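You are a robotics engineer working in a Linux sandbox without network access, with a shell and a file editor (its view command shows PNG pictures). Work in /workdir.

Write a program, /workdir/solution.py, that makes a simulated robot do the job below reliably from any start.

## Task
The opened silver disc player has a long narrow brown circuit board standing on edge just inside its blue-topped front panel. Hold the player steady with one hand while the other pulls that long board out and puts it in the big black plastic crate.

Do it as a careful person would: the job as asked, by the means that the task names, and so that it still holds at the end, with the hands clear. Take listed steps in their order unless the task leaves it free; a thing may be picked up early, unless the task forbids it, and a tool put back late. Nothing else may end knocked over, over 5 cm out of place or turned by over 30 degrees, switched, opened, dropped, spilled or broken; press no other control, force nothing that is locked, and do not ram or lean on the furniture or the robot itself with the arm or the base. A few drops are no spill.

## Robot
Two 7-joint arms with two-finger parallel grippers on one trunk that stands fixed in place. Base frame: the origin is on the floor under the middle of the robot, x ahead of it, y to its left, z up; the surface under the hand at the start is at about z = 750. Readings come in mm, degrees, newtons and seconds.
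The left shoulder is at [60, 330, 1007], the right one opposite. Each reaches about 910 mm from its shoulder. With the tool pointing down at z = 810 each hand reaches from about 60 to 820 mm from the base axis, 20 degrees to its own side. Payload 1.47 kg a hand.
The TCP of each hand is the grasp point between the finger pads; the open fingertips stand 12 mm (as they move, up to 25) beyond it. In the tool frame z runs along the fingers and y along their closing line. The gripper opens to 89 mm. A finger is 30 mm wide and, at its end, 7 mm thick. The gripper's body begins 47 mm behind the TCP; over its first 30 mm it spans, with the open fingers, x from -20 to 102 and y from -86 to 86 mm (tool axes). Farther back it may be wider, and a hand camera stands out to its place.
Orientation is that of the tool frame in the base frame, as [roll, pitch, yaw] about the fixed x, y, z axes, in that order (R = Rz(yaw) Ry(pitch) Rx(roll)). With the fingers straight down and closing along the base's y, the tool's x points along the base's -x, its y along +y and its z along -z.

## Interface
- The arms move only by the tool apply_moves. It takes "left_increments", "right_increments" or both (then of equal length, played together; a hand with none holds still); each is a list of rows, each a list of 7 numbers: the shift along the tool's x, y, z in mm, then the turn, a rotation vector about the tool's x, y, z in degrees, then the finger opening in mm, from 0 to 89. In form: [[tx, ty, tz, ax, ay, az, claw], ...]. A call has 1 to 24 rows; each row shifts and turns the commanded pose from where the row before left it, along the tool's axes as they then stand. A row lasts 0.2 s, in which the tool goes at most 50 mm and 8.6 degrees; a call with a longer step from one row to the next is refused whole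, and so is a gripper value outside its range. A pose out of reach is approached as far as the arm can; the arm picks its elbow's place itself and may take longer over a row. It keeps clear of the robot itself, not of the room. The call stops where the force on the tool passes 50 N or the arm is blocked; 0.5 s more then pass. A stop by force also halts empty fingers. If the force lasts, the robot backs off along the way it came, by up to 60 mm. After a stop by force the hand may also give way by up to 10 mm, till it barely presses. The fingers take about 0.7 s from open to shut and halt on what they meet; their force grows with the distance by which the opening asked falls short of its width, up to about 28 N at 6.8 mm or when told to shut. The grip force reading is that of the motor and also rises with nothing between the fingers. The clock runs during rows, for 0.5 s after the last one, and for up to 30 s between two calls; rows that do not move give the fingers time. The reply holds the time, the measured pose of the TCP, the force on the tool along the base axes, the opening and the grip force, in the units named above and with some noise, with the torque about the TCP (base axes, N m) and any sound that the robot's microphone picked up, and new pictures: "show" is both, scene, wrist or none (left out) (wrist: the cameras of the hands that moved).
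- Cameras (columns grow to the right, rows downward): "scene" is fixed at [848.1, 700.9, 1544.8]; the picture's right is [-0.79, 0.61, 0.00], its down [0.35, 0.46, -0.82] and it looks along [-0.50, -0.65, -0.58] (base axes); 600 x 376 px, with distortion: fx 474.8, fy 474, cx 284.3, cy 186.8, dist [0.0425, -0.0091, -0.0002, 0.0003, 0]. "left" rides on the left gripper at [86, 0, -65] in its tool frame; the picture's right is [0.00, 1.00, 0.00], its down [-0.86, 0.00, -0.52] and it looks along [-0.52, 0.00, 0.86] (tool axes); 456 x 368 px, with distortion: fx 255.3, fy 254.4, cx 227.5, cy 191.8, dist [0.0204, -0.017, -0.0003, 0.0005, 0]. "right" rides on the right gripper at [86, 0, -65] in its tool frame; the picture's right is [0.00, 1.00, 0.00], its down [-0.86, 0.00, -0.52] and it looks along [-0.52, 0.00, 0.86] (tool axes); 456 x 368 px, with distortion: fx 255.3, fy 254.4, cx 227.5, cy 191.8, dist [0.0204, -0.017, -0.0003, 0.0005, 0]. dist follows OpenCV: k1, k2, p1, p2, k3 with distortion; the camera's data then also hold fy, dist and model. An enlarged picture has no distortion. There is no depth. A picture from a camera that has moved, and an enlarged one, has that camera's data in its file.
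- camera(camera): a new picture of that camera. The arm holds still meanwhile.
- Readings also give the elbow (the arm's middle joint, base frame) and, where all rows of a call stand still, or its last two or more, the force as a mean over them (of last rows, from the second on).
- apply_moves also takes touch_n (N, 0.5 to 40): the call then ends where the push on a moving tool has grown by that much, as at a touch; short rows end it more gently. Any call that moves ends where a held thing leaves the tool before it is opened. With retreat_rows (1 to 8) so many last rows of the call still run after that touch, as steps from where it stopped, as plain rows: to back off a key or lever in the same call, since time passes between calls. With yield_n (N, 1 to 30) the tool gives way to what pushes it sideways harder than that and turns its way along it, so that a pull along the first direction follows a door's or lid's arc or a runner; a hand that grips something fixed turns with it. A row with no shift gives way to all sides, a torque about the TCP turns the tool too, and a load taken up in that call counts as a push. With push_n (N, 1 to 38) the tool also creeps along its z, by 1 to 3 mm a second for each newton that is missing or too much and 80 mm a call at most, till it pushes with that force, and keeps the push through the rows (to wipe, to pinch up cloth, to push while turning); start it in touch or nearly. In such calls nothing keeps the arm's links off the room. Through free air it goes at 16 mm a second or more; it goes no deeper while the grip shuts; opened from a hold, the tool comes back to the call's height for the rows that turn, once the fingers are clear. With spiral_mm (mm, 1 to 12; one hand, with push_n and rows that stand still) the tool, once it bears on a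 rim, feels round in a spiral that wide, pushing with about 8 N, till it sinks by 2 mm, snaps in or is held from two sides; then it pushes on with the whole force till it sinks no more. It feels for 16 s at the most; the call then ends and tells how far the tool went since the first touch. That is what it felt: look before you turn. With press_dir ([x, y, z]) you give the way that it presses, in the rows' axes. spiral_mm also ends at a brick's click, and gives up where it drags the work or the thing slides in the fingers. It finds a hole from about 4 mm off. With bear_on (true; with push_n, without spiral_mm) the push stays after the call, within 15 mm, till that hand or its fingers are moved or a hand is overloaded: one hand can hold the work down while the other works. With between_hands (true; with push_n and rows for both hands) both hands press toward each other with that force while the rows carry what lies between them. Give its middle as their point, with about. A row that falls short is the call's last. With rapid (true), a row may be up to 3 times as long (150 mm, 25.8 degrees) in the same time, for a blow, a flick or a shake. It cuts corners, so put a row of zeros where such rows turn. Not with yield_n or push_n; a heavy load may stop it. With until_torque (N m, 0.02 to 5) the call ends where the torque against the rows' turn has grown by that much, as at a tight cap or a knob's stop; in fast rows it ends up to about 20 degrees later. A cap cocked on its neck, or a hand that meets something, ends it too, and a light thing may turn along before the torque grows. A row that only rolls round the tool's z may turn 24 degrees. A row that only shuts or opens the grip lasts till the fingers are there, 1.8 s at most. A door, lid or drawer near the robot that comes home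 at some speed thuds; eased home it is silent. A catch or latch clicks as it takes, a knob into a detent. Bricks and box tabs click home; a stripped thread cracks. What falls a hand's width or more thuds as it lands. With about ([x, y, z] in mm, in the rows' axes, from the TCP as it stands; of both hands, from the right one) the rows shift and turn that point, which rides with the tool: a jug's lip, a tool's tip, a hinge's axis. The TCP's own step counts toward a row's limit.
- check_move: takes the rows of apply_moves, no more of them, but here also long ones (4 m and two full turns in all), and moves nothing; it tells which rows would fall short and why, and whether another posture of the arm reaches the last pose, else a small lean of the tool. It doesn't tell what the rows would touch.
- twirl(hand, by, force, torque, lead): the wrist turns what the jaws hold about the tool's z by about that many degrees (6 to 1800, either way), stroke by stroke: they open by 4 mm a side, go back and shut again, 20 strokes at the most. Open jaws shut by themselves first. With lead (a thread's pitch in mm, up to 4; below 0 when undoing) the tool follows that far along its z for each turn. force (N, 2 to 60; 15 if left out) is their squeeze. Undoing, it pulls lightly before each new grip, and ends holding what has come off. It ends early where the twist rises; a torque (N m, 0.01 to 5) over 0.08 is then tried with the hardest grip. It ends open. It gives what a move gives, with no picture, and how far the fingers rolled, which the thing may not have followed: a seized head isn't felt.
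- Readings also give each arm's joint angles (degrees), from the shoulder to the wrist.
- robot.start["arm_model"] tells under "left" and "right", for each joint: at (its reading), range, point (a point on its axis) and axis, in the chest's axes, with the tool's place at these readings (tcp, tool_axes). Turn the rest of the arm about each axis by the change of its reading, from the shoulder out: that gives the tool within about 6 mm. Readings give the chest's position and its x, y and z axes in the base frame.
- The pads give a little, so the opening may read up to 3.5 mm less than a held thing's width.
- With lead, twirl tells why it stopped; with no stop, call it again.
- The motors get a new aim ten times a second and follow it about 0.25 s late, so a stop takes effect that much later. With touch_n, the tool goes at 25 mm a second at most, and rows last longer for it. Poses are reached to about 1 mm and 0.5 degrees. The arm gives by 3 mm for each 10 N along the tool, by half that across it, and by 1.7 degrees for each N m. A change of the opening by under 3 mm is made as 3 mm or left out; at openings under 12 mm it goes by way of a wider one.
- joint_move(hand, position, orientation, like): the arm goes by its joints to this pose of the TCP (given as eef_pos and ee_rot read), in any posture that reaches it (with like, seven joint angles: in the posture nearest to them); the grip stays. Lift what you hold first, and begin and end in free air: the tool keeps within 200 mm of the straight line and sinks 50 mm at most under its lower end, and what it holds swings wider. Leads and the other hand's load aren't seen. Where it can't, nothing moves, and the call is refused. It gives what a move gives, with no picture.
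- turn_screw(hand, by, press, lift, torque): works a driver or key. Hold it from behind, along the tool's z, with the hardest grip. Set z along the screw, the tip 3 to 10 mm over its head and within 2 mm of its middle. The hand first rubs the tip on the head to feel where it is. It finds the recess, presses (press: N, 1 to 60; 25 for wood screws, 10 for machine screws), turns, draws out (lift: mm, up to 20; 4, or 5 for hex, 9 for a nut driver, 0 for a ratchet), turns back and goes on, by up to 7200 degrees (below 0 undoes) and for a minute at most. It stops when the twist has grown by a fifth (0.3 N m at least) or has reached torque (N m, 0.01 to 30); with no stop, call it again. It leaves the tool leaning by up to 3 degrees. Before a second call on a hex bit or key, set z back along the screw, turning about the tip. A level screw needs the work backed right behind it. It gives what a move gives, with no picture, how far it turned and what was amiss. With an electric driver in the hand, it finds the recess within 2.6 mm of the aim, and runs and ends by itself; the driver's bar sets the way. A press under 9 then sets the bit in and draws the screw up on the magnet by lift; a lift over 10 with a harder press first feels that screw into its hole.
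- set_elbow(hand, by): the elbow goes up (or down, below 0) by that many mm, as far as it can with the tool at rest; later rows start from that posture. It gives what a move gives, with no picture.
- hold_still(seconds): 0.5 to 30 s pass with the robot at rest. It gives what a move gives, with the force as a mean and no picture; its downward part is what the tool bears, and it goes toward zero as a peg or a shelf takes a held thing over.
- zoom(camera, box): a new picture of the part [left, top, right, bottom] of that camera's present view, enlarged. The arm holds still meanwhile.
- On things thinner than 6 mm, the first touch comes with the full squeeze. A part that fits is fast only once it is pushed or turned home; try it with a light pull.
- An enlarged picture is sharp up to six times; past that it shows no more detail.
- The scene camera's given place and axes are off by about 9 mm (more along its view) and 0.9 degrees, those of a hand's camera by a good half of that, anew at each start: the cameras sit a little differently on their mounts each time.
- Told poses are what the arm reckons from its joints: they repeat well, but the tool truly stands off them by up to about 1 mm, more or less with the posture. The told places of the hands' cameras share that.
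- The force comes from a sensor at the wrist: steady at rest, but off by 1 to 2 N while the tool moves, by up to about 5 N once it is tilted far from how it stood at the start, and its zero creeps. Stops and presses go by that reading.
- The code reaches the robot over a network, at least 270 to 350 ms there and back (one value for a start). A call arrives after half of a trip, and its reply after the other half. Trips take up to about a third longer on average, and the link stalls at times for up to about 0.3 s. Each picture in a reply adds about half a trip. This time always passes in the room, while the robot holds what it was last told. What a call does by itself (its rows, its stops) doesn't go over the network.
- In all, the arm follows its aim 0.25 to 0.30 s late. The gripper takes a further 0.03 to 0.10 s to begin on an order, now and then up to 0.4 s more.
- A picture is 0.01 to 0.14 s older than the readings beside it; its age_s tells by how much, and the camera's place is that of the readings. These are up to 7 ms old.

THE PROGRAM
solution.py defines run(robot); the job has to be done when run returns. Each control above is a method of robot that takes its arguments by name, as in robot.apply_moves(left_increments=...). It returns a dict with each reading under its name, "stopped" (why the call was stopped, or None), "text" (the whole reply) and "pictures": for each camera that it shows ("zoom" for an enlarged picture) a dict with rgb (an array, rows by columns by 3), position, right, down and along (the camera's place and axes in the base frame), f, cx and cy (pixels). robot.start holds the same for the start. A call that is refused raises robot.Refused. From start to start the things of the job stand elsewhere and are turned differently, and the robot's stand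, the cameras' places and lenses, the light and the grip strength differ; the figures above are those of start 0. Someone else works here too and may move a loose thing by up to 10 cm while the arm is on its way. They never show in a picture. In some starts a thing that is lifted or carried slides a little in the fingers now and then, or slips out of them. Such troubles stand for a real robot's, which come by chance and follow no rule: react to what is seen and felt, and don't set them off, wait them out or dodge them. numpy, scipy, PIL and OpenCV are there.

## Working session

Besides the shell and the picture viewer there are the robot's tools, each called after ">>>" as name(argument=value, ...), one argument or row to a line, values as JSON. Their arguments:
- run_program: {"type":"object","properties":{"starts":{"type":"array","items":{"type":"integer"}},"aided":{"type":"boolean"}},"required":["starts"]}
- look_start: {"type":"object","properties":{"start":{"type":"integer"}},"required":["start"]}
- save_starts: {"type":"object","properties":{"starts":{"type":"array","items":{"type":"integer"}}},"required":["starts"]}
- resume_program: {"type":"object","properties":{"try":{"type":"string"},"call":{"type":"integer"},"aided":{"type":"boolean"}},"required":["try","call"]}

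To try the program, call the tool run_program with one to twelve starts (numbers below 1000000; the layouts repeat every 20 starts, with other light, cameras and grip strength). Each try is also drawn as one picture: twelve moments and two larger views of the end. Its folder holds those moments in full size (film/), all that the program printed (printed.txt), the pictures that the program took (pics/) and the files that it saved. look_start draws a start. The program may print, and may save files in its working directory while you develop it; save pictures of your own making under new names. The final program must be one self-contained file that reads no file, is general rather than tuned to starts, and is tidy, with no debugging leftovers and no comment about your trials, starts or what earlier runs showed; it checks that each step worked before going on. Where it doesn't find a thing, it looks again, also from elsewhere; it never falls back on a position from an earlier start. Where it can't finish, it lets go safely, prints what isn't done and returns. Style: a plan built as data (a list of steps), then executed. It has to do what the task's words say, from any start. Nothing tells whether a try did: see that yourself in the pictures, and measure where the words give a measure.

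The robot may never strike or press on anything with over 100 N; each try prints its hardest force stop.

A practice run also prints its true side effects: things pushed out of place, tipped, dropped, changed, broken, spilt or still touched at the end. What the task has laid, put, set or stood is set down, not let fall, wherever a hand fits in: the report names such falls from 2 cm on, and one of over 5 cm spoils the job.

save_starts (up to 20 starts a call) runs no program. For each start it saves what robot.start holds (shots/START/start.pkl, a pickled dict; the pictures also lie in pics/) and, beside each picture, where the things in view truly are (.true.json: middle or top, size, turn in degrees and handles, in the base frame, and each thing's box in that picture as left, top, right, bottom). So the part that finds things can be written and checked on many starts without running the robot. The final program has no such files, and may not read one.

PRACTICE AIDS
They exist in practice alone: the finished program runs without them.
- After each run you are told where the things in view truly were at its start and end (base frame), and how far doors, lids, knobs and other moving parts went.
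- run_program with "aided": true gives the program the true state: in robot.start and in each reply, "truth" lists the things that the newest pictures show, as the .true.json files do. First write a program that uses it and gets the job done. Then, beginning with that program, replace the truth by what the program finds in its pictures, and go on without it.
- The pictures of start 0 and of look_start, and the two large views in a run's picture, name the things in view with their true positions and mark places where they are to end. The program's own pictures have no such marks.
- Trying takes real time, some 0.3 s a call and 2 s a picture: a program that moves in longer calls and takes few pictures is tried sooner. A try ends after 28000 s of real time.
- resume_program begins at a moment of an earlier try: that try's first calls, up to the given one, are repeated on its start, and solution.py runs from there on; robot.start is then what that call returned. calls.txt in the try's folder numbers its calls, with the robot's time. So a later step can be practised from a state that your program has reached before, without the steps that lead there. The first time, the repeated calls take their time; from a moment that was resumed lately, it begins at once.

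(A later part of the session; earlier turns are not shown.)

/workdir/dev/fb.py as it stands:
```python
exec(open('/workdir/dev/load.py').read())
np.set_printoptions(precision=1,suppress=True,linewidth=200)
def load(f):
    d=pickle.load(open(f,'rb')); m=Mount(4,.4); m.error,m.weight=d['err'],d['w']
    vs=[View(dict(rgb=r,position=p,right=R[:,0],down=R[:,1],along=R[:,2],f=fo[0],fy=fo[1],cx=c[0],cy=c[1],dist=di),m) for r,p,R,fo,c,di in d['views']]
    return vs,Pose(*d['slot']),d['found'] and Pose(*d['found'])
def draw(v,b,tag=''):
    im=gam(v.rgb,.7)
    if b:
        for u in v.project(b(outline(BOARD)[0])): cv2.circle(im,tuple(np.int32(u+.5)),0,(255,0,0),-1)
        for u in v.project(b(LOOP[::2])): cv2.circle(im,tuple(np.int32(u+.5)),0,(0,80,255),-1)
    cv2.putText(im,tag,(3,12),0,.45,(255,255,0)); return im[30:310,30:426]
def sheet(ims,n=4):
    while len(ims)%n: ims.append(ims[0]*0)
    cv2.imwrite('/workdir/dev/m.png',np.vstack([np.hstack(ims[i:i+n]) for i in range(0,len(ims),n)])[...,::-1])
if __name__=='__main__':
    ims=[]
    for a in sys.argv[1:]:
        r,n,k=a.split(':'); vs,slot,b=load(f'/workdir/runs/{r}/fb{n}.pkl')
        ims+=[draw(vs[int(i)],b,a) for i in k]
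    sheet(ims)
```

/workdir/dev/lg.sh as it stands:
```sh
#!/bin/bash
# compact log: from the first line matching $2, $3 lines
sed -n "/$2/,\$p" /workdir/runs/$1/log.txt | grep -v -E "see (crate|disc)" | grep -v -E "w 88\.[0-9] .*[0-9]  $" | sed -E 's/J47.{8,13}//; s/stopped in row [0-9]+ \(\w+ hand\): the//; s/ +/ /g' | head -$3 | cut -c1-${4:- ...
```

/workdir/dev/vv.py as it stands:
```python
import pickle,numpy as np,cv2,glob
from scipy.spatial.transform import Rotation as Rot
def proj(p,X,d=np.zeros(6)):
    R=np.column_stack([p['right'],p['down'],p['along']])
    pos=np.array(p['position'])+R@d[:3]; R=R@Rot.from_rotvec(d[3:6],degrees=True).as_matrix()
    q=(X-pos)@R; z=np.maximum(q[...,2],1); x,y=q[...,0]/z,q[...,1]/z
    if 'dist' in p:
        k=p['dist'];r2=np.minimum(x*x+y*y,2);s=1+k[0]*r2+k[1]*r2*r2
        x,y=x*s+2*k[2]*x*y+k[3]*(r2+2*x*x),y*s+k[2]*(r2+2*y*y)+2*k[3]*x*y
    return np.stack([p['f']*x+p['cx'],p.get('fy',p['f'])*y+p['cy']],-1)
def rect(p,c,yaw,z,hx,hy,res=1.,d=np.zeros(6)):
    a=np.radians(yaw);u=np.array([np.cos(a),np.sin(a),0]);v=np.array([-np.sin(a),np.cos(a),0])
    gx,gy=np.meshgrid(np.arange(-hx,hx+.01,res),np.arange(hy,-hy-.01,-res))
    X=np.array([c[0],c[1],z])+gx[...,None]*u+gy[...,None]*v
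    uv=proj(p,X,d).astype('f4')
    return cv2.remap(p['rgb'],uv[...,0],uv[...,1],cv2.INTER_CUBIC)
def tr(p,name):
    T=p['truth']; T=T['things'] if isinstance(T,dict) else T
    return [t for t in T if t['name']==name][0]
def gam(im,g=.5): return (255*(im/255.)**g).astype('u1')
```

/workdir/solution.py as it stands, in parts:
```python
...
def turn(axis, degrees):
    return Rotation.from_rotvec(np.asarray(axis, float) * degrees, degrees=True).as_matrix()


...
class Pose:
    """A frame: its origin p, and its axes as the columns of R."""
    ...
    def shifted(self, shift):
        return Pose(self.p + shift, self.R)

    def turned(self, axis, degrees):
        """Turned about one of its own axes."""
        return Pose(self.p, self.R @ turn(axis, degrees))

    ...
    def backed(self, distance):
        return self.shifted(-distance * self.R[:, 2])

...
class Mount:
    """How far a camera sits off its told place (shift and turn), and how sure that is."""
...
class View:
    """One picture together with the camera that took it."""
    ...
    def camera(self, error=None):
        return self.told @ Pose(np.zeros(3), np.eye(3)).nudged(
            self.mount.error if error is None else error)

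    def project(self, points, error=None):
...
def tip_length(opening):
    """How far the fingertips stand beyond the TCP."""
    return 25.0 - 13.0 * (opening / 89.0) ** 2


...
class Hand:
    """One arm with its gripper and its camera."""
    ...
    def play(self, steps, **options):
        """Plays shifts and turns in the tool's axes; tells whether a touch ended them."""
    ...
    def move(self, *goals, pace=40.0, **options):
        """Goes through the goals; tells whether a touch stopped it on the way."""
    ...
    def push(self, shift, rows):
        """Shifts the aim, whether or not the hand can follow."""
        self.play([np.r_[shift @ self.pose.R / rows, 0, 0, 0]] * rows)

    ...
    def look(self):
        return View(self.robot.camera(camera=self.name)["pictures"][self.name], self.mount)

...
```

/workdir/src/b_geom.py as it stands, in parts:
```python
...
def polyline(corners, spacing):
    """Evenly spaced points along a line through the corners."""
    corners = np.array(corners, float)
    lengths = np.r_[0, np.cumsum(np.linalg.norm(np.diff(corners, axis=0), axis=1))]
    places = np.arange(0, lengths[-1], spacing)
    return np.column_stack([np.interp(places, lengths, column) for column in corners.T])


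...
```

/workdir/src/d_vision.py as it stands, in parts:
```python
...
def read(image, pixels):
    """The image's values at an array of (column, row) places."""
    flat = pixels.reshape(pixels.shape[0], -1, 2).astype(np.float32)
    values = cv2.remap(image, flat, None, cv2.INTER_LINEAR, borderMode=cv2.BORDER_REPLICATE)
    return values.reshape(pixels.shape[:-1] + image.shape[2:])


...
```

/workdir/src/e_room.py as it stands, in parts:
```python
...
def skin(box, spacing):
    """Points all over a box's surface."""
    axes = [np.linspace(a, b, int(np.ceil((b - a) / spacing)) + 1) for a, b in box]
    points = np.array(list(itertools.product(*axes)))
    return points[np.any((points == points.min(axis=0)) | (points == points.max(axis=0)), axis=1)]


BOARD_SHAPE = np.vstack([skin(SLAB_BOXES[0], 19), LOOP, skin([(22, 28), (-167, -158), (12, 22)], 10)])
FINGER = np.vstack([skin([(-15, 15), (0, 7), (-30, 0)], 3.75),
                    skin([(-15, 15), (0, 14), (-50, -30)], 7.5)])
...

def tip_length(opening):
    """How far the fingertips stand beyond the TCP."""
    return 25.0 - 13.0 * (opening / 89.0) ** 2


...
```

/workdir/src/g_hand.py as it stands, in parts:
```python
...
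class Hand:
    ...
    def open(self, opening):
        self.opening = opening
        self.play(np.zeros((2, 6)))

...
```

```bash
cd /workdir && for r in 009_start15 009_start17 010_start14 010_start17 011_start18 013_start14 013_start18 013_start25 014_start25 020_start1 020_start14 022_start7; do echo "== $r"; cat runs/$r/log.txt runs/$r/printed.txt 2>/dev/null | grep -B3 -m1 "left the tool" | sed -E 's/J47.{8,13}//; s/ +/ /g' | cut -c1-125; done
```

```text
== 009_start15
right at [560.3 276.1 812.3] err [ 0.9 -0.4 0.3] 0.2 F [-0.1, 0.0, 0.4] M [0.0, -0.05, 0.02] w 15.8 J [48.8, 66.6, -5.1, 45.8
right grip 4.7 26.2 F [-2.6, -2.2, 0.0] M [0.08, -0.13, -0.06] [558.8, 276.0, 811.3]
right at [560.5 276.6 827.2] err [1.1 0.1 0.2] 0.4 F [-1.2, 2.4, -0.3] M [0.14, -0.08, 0.03] w 4.3 J [48.5, 65.9, -4.9, 44.5,
STOP stopped in row 6 (right hand): the held thing left the tool; the commanded pose is now the measured one
== 009_start17
right at [ 559.2 244.5 1026.5] err [-0.2 -2. -0.5] 0.6 F [0.3, -0.1, -0.2] M [0.05, 0.0, 0.03] w 4.5 J [44.1, 61.8, -2.5, 19.
right at [ 536.8 -110.8 1028.6] err [1.8 1.2 1.6] 0.5 F [0.4, -0.2, -0.1] M [0.02, 0.0, 0.05] w 4.5 J [16.3, 5.0, -5.7, 107.1
right at [ 535.8 -111.6 1027.2] err [0.8 0.4 0.2] 0.4 F [0.5, -0.2, -0.3] M [0.04, 0.01, 0.05] w 4.5 J [16.2, 4.6, -5.7, 107.
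STOP stopped in row 3 (right hand): the held thing left the tool; the commanded pose is now the measured one
== 010_start14
right at [558.1 274.9 819.5] err [-1.3 -1.6 -7.5] 0.5 F [-1.1, 1.8, -0.6] M [0.04, -0.03, -0.01] w 4.8 J [50.5, 66.1, -9.3, 4
right at [560.7 275.7 882.2] err [ 1.3 -0.8 0.2] 0.5 F [0.0, 0.1, -0.4] M [0.02, -0.05, -0.01] w 4.8 J [49.8, 63.5, -9.8, 40.
right at [ 547.8 206.7 1016.6] err [-1.6 0.2 -0.4] 0.2 F [0.1, 0.0, 0.0] M [0.0, -0.03, 0.0] w 4.4 J [45.9, 36.4, -8.9, 68.1,
STOP stopped in row 16 (right hand): the held thing left the tool; the commanded pose is now the measured one
== 010_start17
heard: pop
right at [560.1 276.4 827.1] err [ 0.7 -0.1 0.1] 0.1 F [0.4, -0.2, -0.3] M [0.06, 0.01, 0.03] w 4.5 J [49.4, 65.8, -6.8, 44.9
right at [558.8 277.4 881.7] err [-0.6 0.9 -0.3] 0.4 F [0.6, -0.2, -0.4] M [0.06, 0.03, 0.05] w 4.5 J [49.1, 63.6, -7.2, 39.9
STOP stopped in row 5 (right hand): the held thing left the tool; the commanded pose is now the measured one
== 011_start18
right at [558.2 250.6 911.6] err [-1.2 -0.9 -0.4] 0.2 F [-0.4, -0.2, -0.3] M [0.12, -0.07, -0.08] w 4.5 J [49.7, 53.4, -9.3, 
[([433.0, 177.0, 825.0], 121.0, 19, [752.0, 898.0])]
10 None 4.5 [0.05, -0.03, -0.04] [([434.0, 177.0, 822.0], 125.0, 25, [745.0, 898.0])]
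25 stopped in row 12 (right hand): the held thing left the tool; the commanded pose is now the measured one 0.0 [-0.01, -0.08
== 013_start14
right at [564.5 279.9 832.7] err [ 4.2 3.2 11.7] 1.2 F [-1.8, -1.3, 5.8] M [-0.11, -0.02, -0.03] w 4.4 J [51.4, 65.0, -10.5, 
right at [556.4 277.2 827.3] err [ -2.5 -1.6 -11.7] 0.8 F [0.1, 0.0, -0.1] M [0.01, -0.03, 0.01] w 4.4 J [51.7, 64.7, -10.5, 
right at [558.7 279.4 883.6] err [ 0.3 -0.2 -0.4] 0.7 F [0.2, 0.0, -0.9] M [0.05, -0.03, 0.01] w 4.4 J [50.8, 63.1, -10.6, 41
STOP stopped in row 5 (right hand): the held thing left the tool; the commanded pose is now the measured one
== 013_start18
right grip 5.1 26.6 F [-3.2, 0.0, 0.2] M [-0.03, 0.09, 0.15] [559.4, 276.4, 806.7]
right at [559.4 275.3 811.4] err [-0.9 -1.4 -9.6] 1.1 F [-3.0, 2.2, -11.5] M [-0.15, -0.16, 0.01] w 5.1 J [51.3, 66.2, -9.8, 
right at [561.7 279.1 849.4] err [ 2.8 0.3 10.4] 1.3 F [-0.4, -0.1, -0.3] M [0.04, -0.13, -0.03] w 4.5 J [50.8, 62.8, -9.0, 4
STOP stopped in row 4 (right hand): the held thing left the tool; the commanded pose is now the measured one
== 013_start25
right at [561. 227.1 809.6] err [0.4 0.8 0.6] 0.4 F [-0.2, 0.3, -0.1] M [-0.02, -0.03, 0.0] w 13.6 J [60.8, 58.3, -27.9, 65.9
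right grip 4.7 26.4 F [-1.2, -0.3, 0.0] M [0.01, 0.05, 0.13] [560.0, 227.0, 808.8]
right at [561.1 227.5 821.6] err [0.8 0.8 0.6] 0.5 F [0.0, 0.1, -0.3] M [0.04, -0.06, 0.02] w 4.3 J [61.1, 57.4, -28.5, 65.6,
STOP stopped in row 4 (right hand): the held thing left the tool; the commanded pose is now the measured one
== 014_start25
right at [558.7 229. 838.6] err [-0.2 0.2 -0.4] 0.3 F [-0.1, 0.2, -0.5] M [0.02, -0.07, 0.01] w 4.3 J [61.1, 56.1, -28.8, 65.
right at [558.2 228.6 883.7] err [-0.2 -1. -0.3] 0.1 F [0.2, 0.0, -0.5] M [0.04, -0.03, 0.03] w 4.3 J [61.3, 52.5, -29.6, 64.
right at [ 549.9 156.5 1018.4] err [-0.7 0.2 -0.6] 0.1 F [-0.2, 0.0, -1.0] M [0.1, -0.06, 0.01] w 4.3 J [57.0, 32.7, -30.0, 7
STOP stopped in row 16 (right hand): the held thing left the tool; the commanded pose is now the measured one
== 020_start1
pull the board out
 76.3 r 4 [558.6 226.9 815.2] [179.7 -25.1 88.2] F [-0.3 -0.3 -0.4] w 4.8 ['heard: pop']
 78.0 r 4 [558.7 227.2 822.3] [179.6 -25.2 88.2] F [-0.4 -0.2 -0.5] w 4.8 
 80.8 r 9 [556.6 230.3 879.9] [179.7 -25.1 88.1] F [-0.3 -0.1 0. ] w 0.0 topped in row 9 (right hand): the held thing left th
== 020_start14
clear the way to the crate
carry the board
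 87.2 r 9 [ 524.9 240.1 1033.3] [179.7 -24.4 88.1] F [ 0.3 0.2 -0.5] w 4.8 
 91.5 r 14 [ 539.6 -104.1 1031. ] [-179.8 -25. 78.9] F [0.1 0.2 0. ] w 0.0 stopped in row 14 (right hand): the held thing lef
== 022_start7
 see crate True (array([ 399.5, -231.4, 749.1]), 0.4) 4 
set the board down in the crate
 131.4 r 1 [ 539.6 -156.7 1016.7] [179.5 -25.3 78.2] F [ 0.2 -0.1 -0.5] w 4.5 
 133.3 r 5 {'touch_n': 4} [ 539. -156.9 989.4] [179.7 -25.2 78.1] F [ 0.4 -0.5 -0.2] w 0.0 stopped in row 1 (right hand): the
```

```bash
cd /workdir && grep -n "" runs/022_start3/calls.txt | sed -n 30,52p | cut -c1-110; cat dev/load.py; python - <<'E'
import pickle
st=pickle.load(open('/workdir/shots/0/start.pkl','rb'))
print(st['arm_model']['left']['point'][0], st['arm_model']['right']['point'][0])
E
```

```text
30:30 76.8 s apply_moves
31:31 79.5 s apply_moves
32:32 82.3 s apply_moves
33:33 84.2 s apply_moves
34:34 85.7 s apply_moves
35:35 87.1 s apply_moves
36:36 88.6 s apply_moves
37:37 90.7 s apply_moves
38:38 91.1 s camera
39:39 92.9 s apply_moves
40:40 93.2 s camera
41:41 96.7 s apply_moves
42:42 97.0 s camera
43:43 99.6 s camera
44:44 104.1 s apply_moves
45:45 104.4 s camera
46:46 107.9 s apply_moves
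47:47 110.6 s apply_moves
48:48 112.0 s apply_moves
49:49 114.5 s apply_moves
50:50 116.1 s apply_moves
51:51 118.8 s apply_moves
52:52 120.8 s apply_moves
import sys,time; sys.path.insert(0,'/workdir/dev')
for f in 'a_head b_geom c_models d_vision e_room f_plan g_hand'.split(): exec(open(f'/workdir/src/{f}.py').read())
from vv import *
[60.0, 330.0, 0.0] [60.0, -330.0, 0.0]
```

```bash
cd /workdir && cp solution.py /tmp/solution_prev.py && cat > dev/e16.py <<'E'

def run(robot):
    np.set_printoptions(precision=1, suppress=True, linewidth=200)
    rd = dict(robot.start); rd['arm_model'] = {'left': {'point': [[60, 330, 0]]}, 'right': {'point': [[60, -330, 0]]}}
    rd.setdefault('chest position', [0, 0, 1007]); rd.setdefault('chest axes', np.eye(3))
    h = Hand(robot, 'right', rd)
    def say(t): print(t, h.pose.p, h.force, h.width, rd['right_gripper_force'], (rd['stopped'] or '')[:60])
    board = Pose([430.3, 14.7, 751], turn(Z, 117))
    on = Pose(board([0, -50, 0]), board.R).turned(X, 180).turned(Z, 90)
    print(on.yaw)
    for back in (0.0, 1.0, 2.0):
        h.opening = 48
        pose = on.backed(tip_length(48) - 6)
        h.move(pose.backed(120), pose.backed(25)); say('above')
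        h.move(pose, touch_n=3); say('touch')
        if back: h.move(h.pose.backed(back)); say('back')
        h.opening = 0; h.play(np.zeros((4, 6))); say('shut')
        h.push(10 * Z, 4); say('up10')
        h.move(h.pose.shifted(30 * Z), pace=8); say('up40')
        h.look()
        if h.width > 30:
            h.move(pose, touch_n=2.5); say('down')
        h.open(48); h.move(pose.backed(60), pace=10)
E
cat src/[a-g]_*.py dev/e16.py > solution.py
```

```text
(no output)
```

>>> resume_program(
  try="022_start3",
  call=42,
)

```text
start 3: the program crashed; ended at 141 s after 24 calls; force stops 0; side effects: disc player is still touched; front board was dropped, not set down; long front panel board was let fall 23 cm into its place; picture: runs/023_start3/film.png
truly, at the start (base frame, mm): opened disc player middle [384.0, 188.0, 778.0], turned 124.0 degrees; long front panel board middle [433.0, 130.0, 781.0], turned 124.0 degrees; plastic crate middle [400.0, -232.0, 835.0], turned -180.0 degrees
truly, at the end (base frame, mm): opened disc player middle [384.0, 187.0, 778.0], turned 124.0 degrees; long front panel board middle [436.0, 21.0, 763.0], turned 96.0 degrees; plastic crate middle [400.0, -232.0, 835.0], turned -180.0 degrees; power supply board middle [475.0, 259.0, 772.0], turned 124.0 degrees; red wiring loom middle [335.0, 248.0, 772.0]; tied cable bundle middle [390.0, 480.0, 756.0], turned 115.0 degrees; adapter cover middle [672.0, 66.0, 787.0], turned 85.0 degrees; wall adapter middle [665.0, 59.0, 761.0], turned 85.0 degrees; green logic board middle [281.0, 126.0, 766.0], turned 124.0 degrees; white loom plug middle [278.0, 177.0, 770.0], turned 124.0 degrees; medium transformer middle [630.0, -180.0, 774.0], turned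 105.0 degrees; video tape mechanism middle [733.0, 452.0, 807.0], turned 99.0 degrees; small transformer middle [660.0, -280.0, 767.0], turned 70.0 degrees; kitchen scale middle [850.0, -120.0, 759.0], turned 93.0 degrees; video recorder chassis middle [863.0, 472.0, 874.0], turned 99.0 degrees; slim hard drive middle [906.0, 129.0, 788.0], turned -133.0 degrees
truly, parts that move: fan rotor turns from 0 (shut) to 360 (open) degrees: 0 at the start, 0 to 0 on the way, 0 at the end
27.000000000000014
above [475.3  37.  790.9] [ 0.3 -0.5 -0.2] 48.1 0.1 
touch [474.4  37.2 773. ] [ 0.  -0.7  0.6] 48.1 0.0 stopped in row 1 (right hand): the force on the tool changed
shut [475.1  37.4 774.3] [ 0.8 -0.3  1.3] 38.0 27.0 
up10 [474.6  37.6 783. ] [ 0.1 -0.4 -0.4] 38.0 27.1 
up40 [474.3  37.4 812.8] [ 0.3 -0.2 -0.9] 38.0 27.7 
down [475.8  37.8 774.6] [ 0.2  0.1 -0.3] 38.0 27.2 stopped in row 2 (right hand): the force on the tool changed
above [475.1  37.  791.4] [ 0.3 -0.3 -0.1] 47.6 0.0 
touch [474.9  37.3 773.2] [ 0.2 -0.6  0.4] 47.6 0.0 stopped in row 1 (right hand): the force on the tool changed
back [474.4  37.4 774.3] [ 0.2 -0.2 -0.2] 47.6 0.0 
shut [474.5  37.7 774.7] [0.5 0.  0.8] 38.0 28.0 
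up10 [474.1  37.5 784.1] [ 0.2  0.  -0.5] 38.0 27.7 
up40 [474.7  37.2 814.3] [ 0.1 -0.1 -0.7] 38.0 28.2 
down [475.1  37.4 774.6] [ 0.2 -0.2 -0.4] 38.0 27.9 stopped in row 2 (right hand): the force on the tool changed
above [474.8  37.8 790.7] [ 0.   0.  -0.1] 47.6 0.1 
touch [474.4  37.  773.1] [-0.2 -0.5  1.1] 47.6 0.0 stopped in row 1 (right hand): the force on the tool changed
back [474.1  37.  775.2] [-0.1  0.   0. ] 47.6 0.1 
shut [474.8  37.6 776.6] [-0.8 -0.9  4.7] 0.0 22.3 
Traceback (most recent call last):
  File "solution.py", line 702, in run
    h.push(10 * Z, 4); say('up10')
    ~~~~~~^^^^^^^^^^^
  File "solution.py", line 655, in push
    self.play([np.r_[shift @ self.pose.R / rows, 0, 0, 0]] * rows)
    ~~~~~~~~~^^^^^^^^^^^^^^^^^^^^^^^^^^^^^^^^^^^^^^^^^^^^^^^^^^^^^
  File "solution.py", line 634, in play
    raise Slipped("the board has slipped out of the fingers")
<run_path>.Slipped: the board has slipped out of the fingers
```

```bash
cd /workdir && ls runs/022_start5/pics | grep png | tr '\n' ' '; echo; ls runs/020_start18/pics | grep png | tr '\n' ' '; echo; ls runs/022_start3/pics | grep png | tr '\n' ' '; echo; ls runs/021_start0/pics | grep png | tr '\n' ' '; cat dev/vv.py | head -30
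```

```text
000_left.png 000_right.png 000_scene.png 001_scene.png 002_left.png 003_right.png 009_right.png 013_left.png 017_left.png 020_left.png 028_right.png 030_right.png 033_right.png 048_right.png 050_right.png 053_right.png 054_right.png 057_right.png 071_right.png 073_right.png 076_right.png 077_right.png 080_right.png 093_right.png 095_right.png 097_right.png 098_right.png 101_right.png 111_right.png 113_right.png 115_right.png 116_right.png 119_right.png 136_right.png 138_right.png 140_right.png 141_right.png 144_right.png 154_right.png 165_right.png 167_right.png 169_right.png 170_right.png 
000_left.png 000_right.png 000_scene.png 001_scene.png 002_left.png 003_right.png 009_right.png 013_left.png 017_left.png 020_left.png 028_right.png 030_right.png 033_right.png 046_right.png 057_right.png 059_right.png 062_right.png 
000_left.png 000_right.png 000_scene.png 001_scene.png 002_left.png 003_right.png 009_right.png 013_left.png 017_left.png 020_left.png 028_right.png 031_right.png 034_right.png 051_right.png 053_right.png 056_right.png 057_right.png 060_right.png 070_right.png 072_right.png 075_right.png 076_right.png 080_right.png 088_right.png 090_right.png 092_right.png 093_right.png 096_right.png 107_right.png 113_right.png 119_right.png 124_right.png 130_right.png 136_right.png 
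000_left.png 000_right.png 000_scene.png 001_scene.png 002_left.png 003_right.png 009_right.png 013_left.png 018_right.png 020_right.png 029_left.png 031_left.png 034_left.png 052_left.png 063_left.png 065_left.png 067_left.png import pickle,numpy as np,cv2,glob
from scipy.spatial.transform import Rotation as Rot
def proj(p,X,d=np.zeros(6)):
    R=np.column_stack([p['right'],p['down'],p['along']])
    pos=np.array(p['position'])+R@d[:3]; R=R@Rot.from_rotvec(d[3:6],degrees=True).as_matrix()
    q=(X-pos)@R; z=np.maximum(q[...,2],1); x,y=q[...,0]/z,q[...,1]/z
    if 'dist' in p:
        k=p['dist'];r2=np.minimum(x*x+y*y,2);s=1+k[0]*r2+k[1]*r2*r2
        x,y=x*s+2*k[2]*x*y+k[3]*(r2+2*x*x),y*s+k[2]*(r2+2*y*y)+2*k[3]*x*y
    return np.stack([p['f']*x+p['cx'],p.get('fy',p['f'])*y+p['cy']],-1)
def rect(p,c,yaw,z,hx,hy,res=1.,d=np.zeros(6)):
    a=np.radians(yaw);u=np.array([np.cos(a),np.sin(a),0]);v=np.array([-np.sin(a),np.cos(a),0])
    gx,gy=np.meshgrid(np.arange(-hx,hx+.01,res),np.arange(hy,-hy-.01,-res))
    X=np.array([c[0],c[1],z])+gx[...,None]*u+gy[...,None]*v
    uv=proj(p,X,d).astype('f4')
    return cv2.remap(p['rgb'],uv[...,0],uv[...,1],cv2.INTER_CUBIC)
def tr(p,name):
    T=p['truth']; T=T['things'] if isinstance(T,dict) else T
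    return [t for t in T if t['name']==name][0]
def gam(im,g=.5): return (255*(im/255.)**g).astype('u1')
```

```bash
cd /workdir && python - <<'E'
exec(open('dev/load.py').read())
fs=['020_start18/pics/046_right','021_start0/pics/052_left','022_start3/pics/107_right','022_start5/pics/154_right']
ims=[gam(cv2.imread('runs/'+f+'.png'),.7) for f in fs]
cv2.imwrite('dev/m.png',np.vstack([np.hstack(ims[:2]),np.hstack(ims[2:])]))
E
```

```text
(no output)
```

View /workdir/dev/m.png

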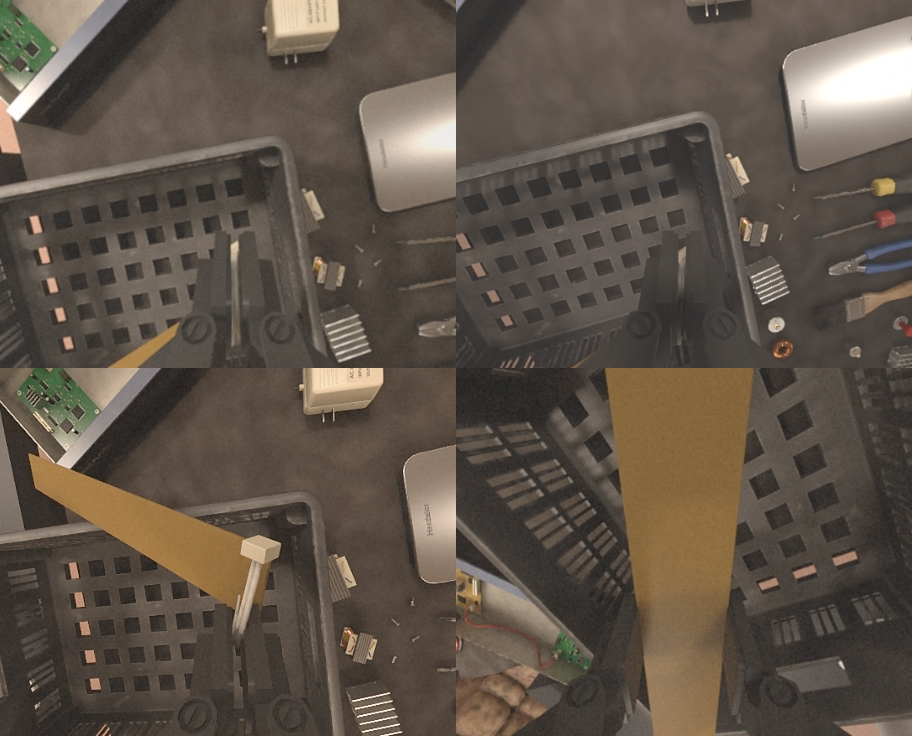

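```bash
cd /workdir && cat runs/022_start5/pics/154_right.json | head -c 700; echo; python - <<'E'
exec(open('dev/load.py').read())
import json
outs=[]
for f,w in (('020_start18/pics/046_right',4.7),('022_start5/pics/054_right',None),('022_start3/pics/057_right',None)):
    im=cv2.imread('runs/'+f+'.png'); j=json.load(open('runs/'+f+'.json'))
    p=dict(position=[86,0,-65],right=[0,1,0],down=[-.857,0,-.515],along=[-.515,0,.857],f=j.get('f',j.get('fx')),fy=j['fy'],cx=j['cx'],cy=j['cy'],dist=j['dist'])
    gy,gz=np.meshgrid(np.arange(-10,90,.2),np.arange(30,-60,-.2))
    uv=proj(p,np.stack([np.full_like(gy,15),gy,gz],-1)).astype('f4')
    o=gam(cv2.remap(im,uv[...,0],uv[...,1],cv2.INTER_CUBIC),.45)
    for y in range(0,90,10): cv2.line(o,((y+10)*5,0),((y+10)*5,8),(0,0,255)); cv2.putText(o,str(y),((y+10)*5,20),0,.35,(0,0,255))
    for z in range(-50,30,10): cv2.line(o,(0,(30-z)*5),(8,(30-z)*5),(0,0,255)); cv2.putText(o,str(z),(10,(30-z)*5),0,.35,(0,0,255))
    for y in range(0,90,10):
        for z in range(-50,30,10): cv2.circle(o,((y+10)*5,(30-z)*5),1,(0,0,255),-1)
    outs.append(o)
cv2.imwrite('dev/m.png',np.hstack(outs))
E
```

```text
{"position": [460.7, -285.8, 1055.7], "right": [-0.5097, -0.8415, -0.179], "down": [-0.78, 0.3642, 0.5089], "along": [-0.3631, 0.399, -0.842], "f": 255.3, "cx": 227.5, "cy": 191.8, "fy": 254.4, "dist": [0.0204, -0.017, -0.0003, 0.0005, 0], "model": "radial", "age_s": 0.136}
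```

View /workdir/dev/m.png

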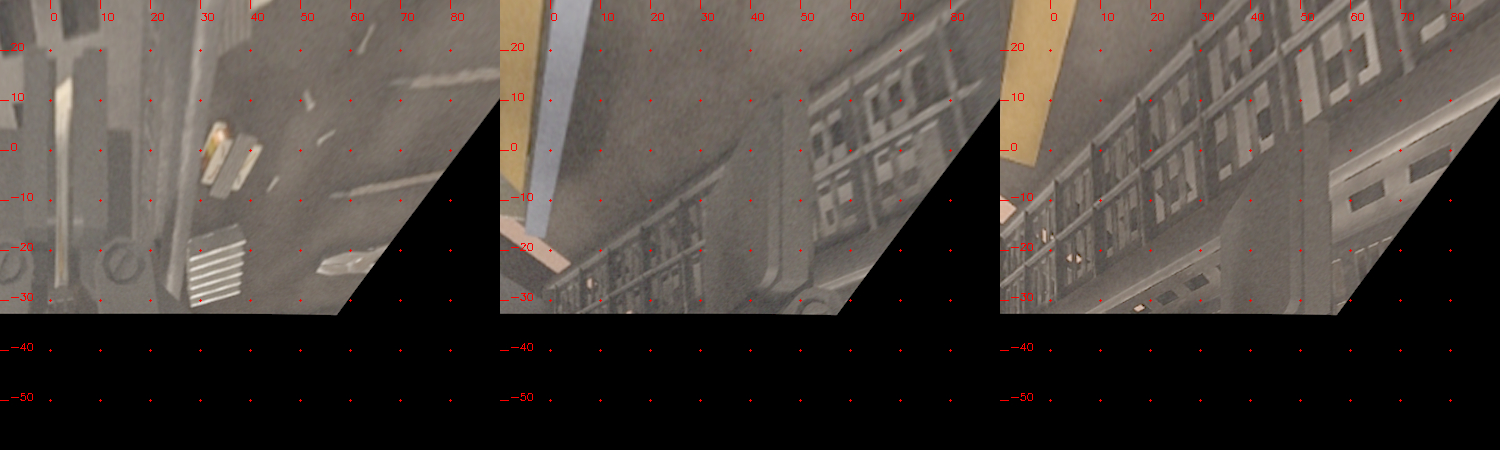

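```bash
cd /workdir && dev/lg.sh 022_start6 "^see that" 60 150 | grep -A1 "touch_n" | head -16; grep "see disc" runs/022_start6/log.txt | tail -3 | cut -c1-120; python dev/fb.py 022_start6:1:012 && python - <<'E'
import cv2,glob
fs=sorted(glob.glob('/workdir/runs/022_start6/pics/*_right.png')); print([f[-13:-10] for f in fs])
E
```

```text
 116.5 r 2 {'touch_n': 4} [391.7 182.8 819.5] [178. 0.8 35.6] F [-0.5 -0.1 1.3] w 51.5 opped in row 2 (right hand): the force on the tool changed by a
 !! Setback('a finger met something on the way to the board')
--
 152.6 r 2 {'touch_n': 4} [392.7 183.8 818.7] [-176.9 -0.8 -144.5] F [-0.7 0.1 1.2] w 51.5 force on the tool changed by as much as 
 !! Setback('a finger met something on the way to the board')
--
 183.6 r 2 {'touch_n': 4} [416.8 200.6 819.3] [177.9 0.8 35.8] F [-0.5 -0.1 1. ] w 51.5 opped in row 2 (right hand): the force on the tool changed by 
 !! Setback('a finger met something on the way to the board')
--
 218.2 r 2 {'touch_n': 4} [416.3 201.8 819. ] [-177.4 -0.9 -144.1] F [-0.1 -0.2 0.7] w 51.5 force on the tool changed by as much as 
 !! Setback('a finger met something on the way to the board')
--
 248.0 r 2 {'touch_n': 4} [440.7 218.5 819.2] [177.8 0.9 35.8] F [-0.6 -0.5 1. ] w 51.5 opped in row 2 (right hand): the force on the tool changed by 
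 !! Setback('a finger met something on the way to the board')
   see disc player True (array([383.1, 239.1, 749.8]), 124.2) 10 
   see disc player True (array([382.9, 239.2, 750. ]), 124.3) 11 
   see disc player True (array([382.9, 239.3, 750. ]), 124.3) 12 
['000', '003', '009', '028', '031', '034', '050', '053', '055', '056', '059', '067', '070', '072', '073', '078', '086', '088', '090', '091', '094', '102', '104', '106', '107', '111', '118', '120', '122', '123', '126', '133', '135', '137', '139']
```

View /workdir/dev/m.png

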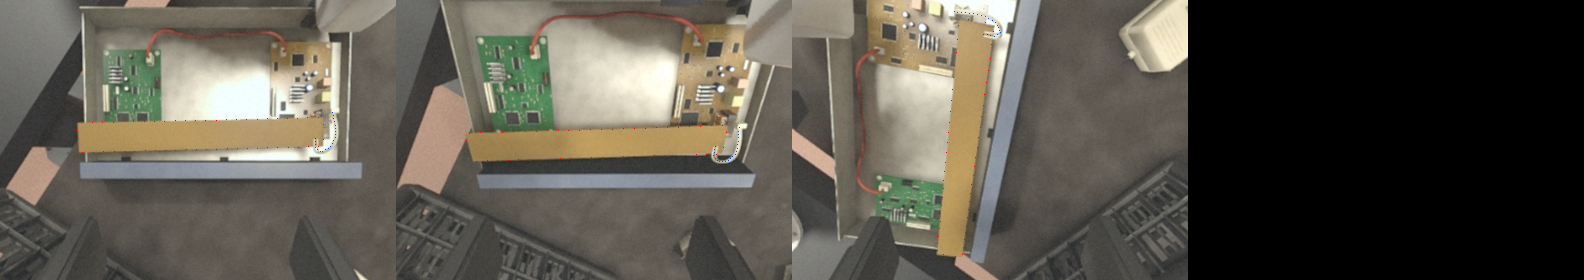

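```bash
cd /workdir && cat > dev/e17.py <<'E'

def run(robot):
    import pickle
    rd = dict(robot.start)
    h = Hand(robot, 'left', rd)
    sc = rd['pictures']['scene']; C = np.array(sc['position']); a = np.array(sc['along']); dn = np.array(sc['down']); rt = np.array(sc['right'])
    P = C + 560 * a
    out = []
    for k, (x, y) in enumerate(((-a, -np.cross(dn, a)), (np.cross(dn, a) * -1, a))):
        R = np.column_stack([x, np.cross(dn, x), dn])
        h.opening = 52
        h.move(Pose(P, R))
        v = scene_view(robot); u = v.project(h.pose([0, 0, -20]))
        z = robot.zoom(camera='scene', box=[int(u[0] - 75), int(u[1] - 50), int(u[0] + 75), int(u[1] + 50)])['pictures']['zoom']
        out.append((z, h.pose.p, h.pose.R))
    pickle.dump(out, open('z.pkl', 'wb'))
def scene_view(robot):
    return View(robot.camera(camera="scene")["pictures"]["scene"], Mount(6.0, 0.6))
E
cat src/[a-g]_*.py dev/e17.py > solution.py
```

```text
(no output)
```

>>> run_program(
  starts=[2],
  aided=true,
)

```text
start 2: the program ran to its end; ended at 16 s after 7 calls; force stops 0; side effects: none; picture: runs/024_start2/film.png
truly, at the start (base frame, mm): opened disc player middle [384.0, 238.0, 778.0], turned 124.0 degrees; long front panel board middle [433.0, 180.0, 781.0], turned 124.0 degrees; plastic crate middle [400.0, -182.0, 835.0], turned -180.0 degrees
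truly, at the end (base frame, mm): opened disc player middle [384.0, 238.0, 778.0], turned 124.0 degrees; long front panel board middle [433.0, 180.0, 781.0], turned 124.0 degrees; plastic crate middle [400.0, -182.0, 835.0], turned -180.0 degrees
```

```bash
cd /workdir && python - <<'E'
exec(open('dev/load.py').read())
d=pickle.load(open('runs/024_start2/z.pkl','rb')); outs=[]
for k,(z,p,R) in enumerate(d):
    P=Pose(p,R); ga,gz=np.meshgrid(np.arange(-75,75,.2),np.arange(-70,40,.2))
    pts=np.stack([0*ga,ga,gz] if k==0 else [ga,0*ga-30,gz],-1)
    uv=proj(z,P(pts)).astype('f4'); o=gam(cv2.remap(np.array(z['rgb'],'u1'),uv[...,0],uv[...,1],cv2.INTER_CUBIC),.5)
    for a in range(-70,80,10):
        cv2.putText(o,str(a),((a+75)*5,12),0,.35,(255,0,0))
        for zz in range(-60,40,10): cv2.circle(o,((a+75)*5,(zz+70)*5),1,(255,0,0),-1)
    for zz in range(-60,40,10): cv2.putText(o,str(zz),(2,(zz+70)*5),0,.35,(255,0,0))
    outs.append(o)
cv2.imwrite('dev/m.png',np.hstack(outs)[...,::-1])
E
```

```text
(no output)
```

View /workdir/dev/m.png

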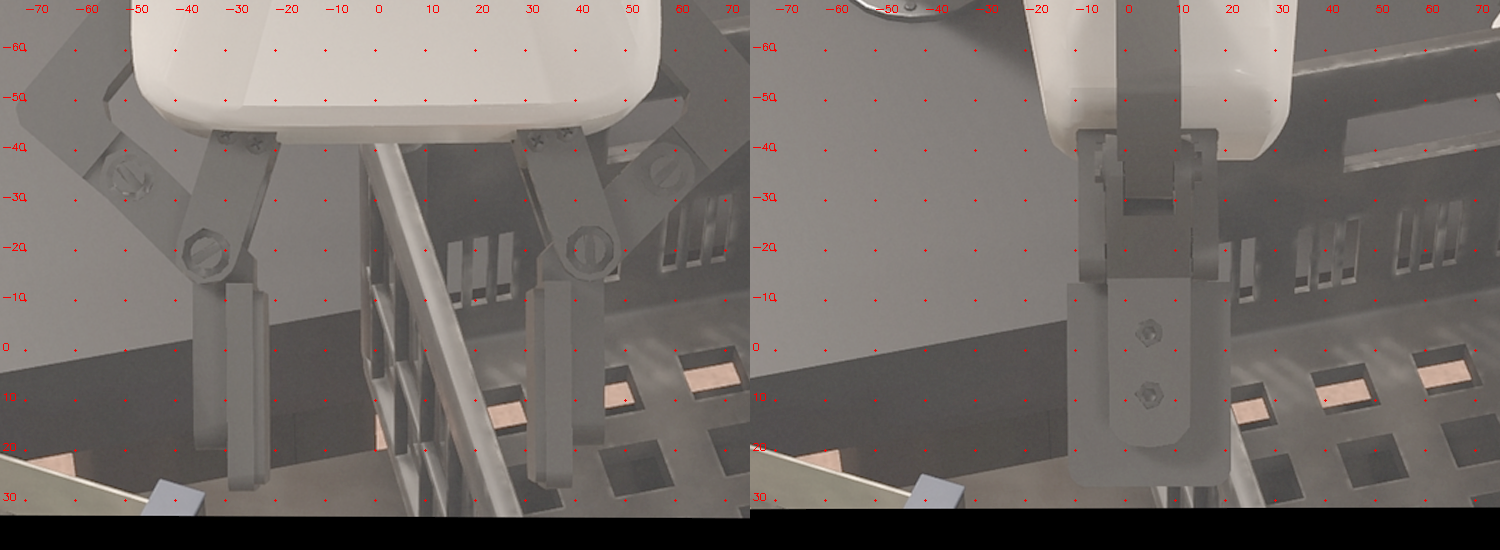

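```bash
cd /workdir && mkdir -p old && cp -r src old/src_v3 && python dev/t8.py | cut -c1-250 | head -14 > /tmp/t8_before.txt; python - <<'E'
import re
s=open('/workdir/src/e_room.py').read()
a=s.index('FINGER = '); b=s.index('def tip_length')
s=s[:a]+'''FINGER = np.vstack([skin([(-15, 15), (0, 7), (-41, 0)], 3.75),
                    skin([(-8, 8), (7, 14.5), (-41, -8)], 4),
                    skin([(-14, 14), (0, 17), (-55, -41)], 9),
                    *(polyline([[x, 15, -43], [x, 52, -78]], 5) for x in (-8, 8))])
HAND_BODY = np.vstack([skin(box, 19) for box in (
    [(-27, 27), (-55, 55), (-75, -47)], [(-38, 38), (-55, 55), (-150, -60)],
    [(-70, -38), (-22, 22), (-125, -75)], [(70, 104), (-16, 16), (-82, -48)],
    [(-38, 38), (-38, 38), (-250, -150)])])


'''+s[b:]
open('/workdir/src/e_room.py','w').write(s)
E
cat /tmp/t8_before.txt; echo; python dev/t8.py | cut -c1-250
```

```text
(434, 288) left m96 tilt25 yaw-36 s0,n[10.3  0.4] ztip781 op14 room2.9 st481 tw99 in [0, 0, 0] | over [-138.6  -77.8  282.5] down [-109.6  -47.8   69.5] yaw-101 tw-47 st497 lean-0 [70, 18, 14, 14] 1.3
   hold (array([481.2, 441.6, 793. ]), -161, 361)
(434, 288) right None 0.4
   hold (array([273.9, 301.8, 812. ]), -37, 593)
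(384, 188) left m96 tilt25 yaw-36 s0,n[10.3  0.4] ztip781 op14 room2.9 st464 tw111 in [0, 0, 0] | over [142.3  75.6 277.7] down [119.5  27.1  64.7] yaw77 tw130 st624 lean-24 [66, 24, 9, 9] 1.1
   hold (array([431.2, 341.6, 793. ]), -148, 297)
(384, 188) right m96 tilt25 yaw-36 s0,n[10.3  0.4] ztip781 op14 room2.9 st599 tw46 in [0, 0, 12] | over [138.6  77.8 282.5] down [109.6  47.8  69.5] yaw79 tw73 st455 lean-0 [70, 18, 14, 14] 1.1
   hold (array([223.9, 201.8, 812. ]), -39, 483)
(384, 238) left m96 tilt25 yaw-36 s0,n[10.3  0.4] ztip781 op14 room2.9 st446 tw106 in [0, 0, 0] | over [140.1  77.4 281.3] down [114.7  37.   68.3] yaw79 tw131 st639 lean-12 [68, 27, 11, 11] 1.2
   hold (array([431.2, 391.6, 793. ]), -155, 302)
(384, 238) right m96 tilt25 yaw-36 s0,n[10.3  0.4] ztip781 op14 room2.9 st634 tw43 in [12, 24, 48] | over [138.6  77.8 282.5] down [109.6  47.8  69.5] yaw79 tw67 st463 lean-0 [70, 18, 14, 14] 1.2
   hold (array([223.9, 251.8, 812. ]), -40, 531)
46 right m32 tilt25 yaw-36 s0,n[7.3 3.4] ztip780 op19 room1.2 st630 tw43 in [6, 21, 45] | over [138.2  77.3 283.9] down [109.4  47.6  70.9] yaw79 tw67 st464 lean-0 [70, 19, 14, 14] 1.2
64 right m82 tilt25 yaw-34 s0,n[14.2  1.2] ztip781 op25 room3.6 st638 tw44 in [15, 27, 51] | over [139.4  72.1 276.4] down [111.   36.1  63.4] yaw77 tw67 st458 lean-0 [69, 12, 13, 13] 1.3

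(434, 288) left m114 tilt25 yaw-36 s0,n[8.7 0.3] ztip777 op14 room1.9 st481 tw99 in [0, 0, 0] | over [-137.   -79.6  279.1] down [-108.4  -63.3   66.1] yaw-102 tw-48 st444 lean12 [74, 19, 17, 17] 1.8
   hold (array([481.2, 441.6, 793. ]), -161, 361)
(434, 288) right None 0.8
   hold (array([273.9, 301.8, 812. ]), -37, 593)
(384, 188) left m114 tilt25 yaw-36 s0,n[8.7 0.3] ztip777 op14 room1.9 st463 tw111 in [0, 0, 0] | over [146.8  66.5 273.7] down [129.4  18.6  60.7] yaw74 tw127 st629 lean-24 [64, 16, 13, 13] 1.6
   hold (array([431.2, 341.6, 793. ]), -148, 297)
(384, 188) right m114 tilt25 yaw-36 s0,n[8.7 0.3] ztip777 op14 room1.9 st599 tw46 in [0, 0, 12] | over [137.   79.6 279.1] down [108.4  63.3  66.1] yaw78 tw75 st463 lean12 [74, 19, 17, 17] 1.7
   hold (array([223.9, 201.8, 812. ]), -39, 483)
(384, 238) left m114 tilt25 yaw-36 s0,n[8.7 0.3] ztip777 op14 room1.9 st446 tw106 in [0, 0, 0] | over [144.6  69.3 277.1] down [124.4  29.1  64.1] yaw76 tw128 st641 lean-12 [67, 19, 14, 14] 1.8
   hold (array([431.2, 391.6, 793. ]), -155, 302)
(384, 238) right m114 tilt25 yaw-36 s0,n[8.7 0.3] ztip777 op14 room1.9 st634 tw43 in [9, 24, 45] | over [137.   79.6 279.1] down [108.4  63.3  66.1] yaw78 tw69 st467 lean12 [74, 19, 17, 17] 1.7
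   hold (array([223.9, 251.8, 812. ]), -40, 531)
46 right m47 tilt25 yaw-36 s0,n[7.3 4.5] ztip776 op21 room1.2 st631 tw42 in [6, 21, 42] | over [136.4  79.3 280.4] down [108.1  63.1  67.4] yaw78 tw69 st467 lean12 [74, 20, 17, 17] 1.8
64 right m82 tilt25 yaw-34 s0,n[14.2  1.2] ztip781 op25 room3.6 st638 tw44 in [15, 27, 51] | over [137.9  74.  277. ] down [110.3  51.7  64. ] yaw76 tw69 st462 lean12 [73, 17, 16, 14] 1.9
top right m324 tilt0 yaw-80 s0,n[-107.7  135.3] ztip797 op52 room6.0 st542 tw-9 in [0, 0, 0] | over [ -0.2  -5.6 240.6] down [-0.2 -5.6 32.6] yaw29 tw6 st372 lean90 [68, 39, 39, 39] 3.0
table right m319 tilt0 yaw-80 s0,n[-171.6   88.9] ztip741 op52 room2.3 st517 tw-2 in [0, 0, 0] | over [ -0.2  -5.6 240.6] down [-0.2 -5.6 32.6] yaw29 tw6 st372 lean90 [68, 39, 39, 39] 3.0
```

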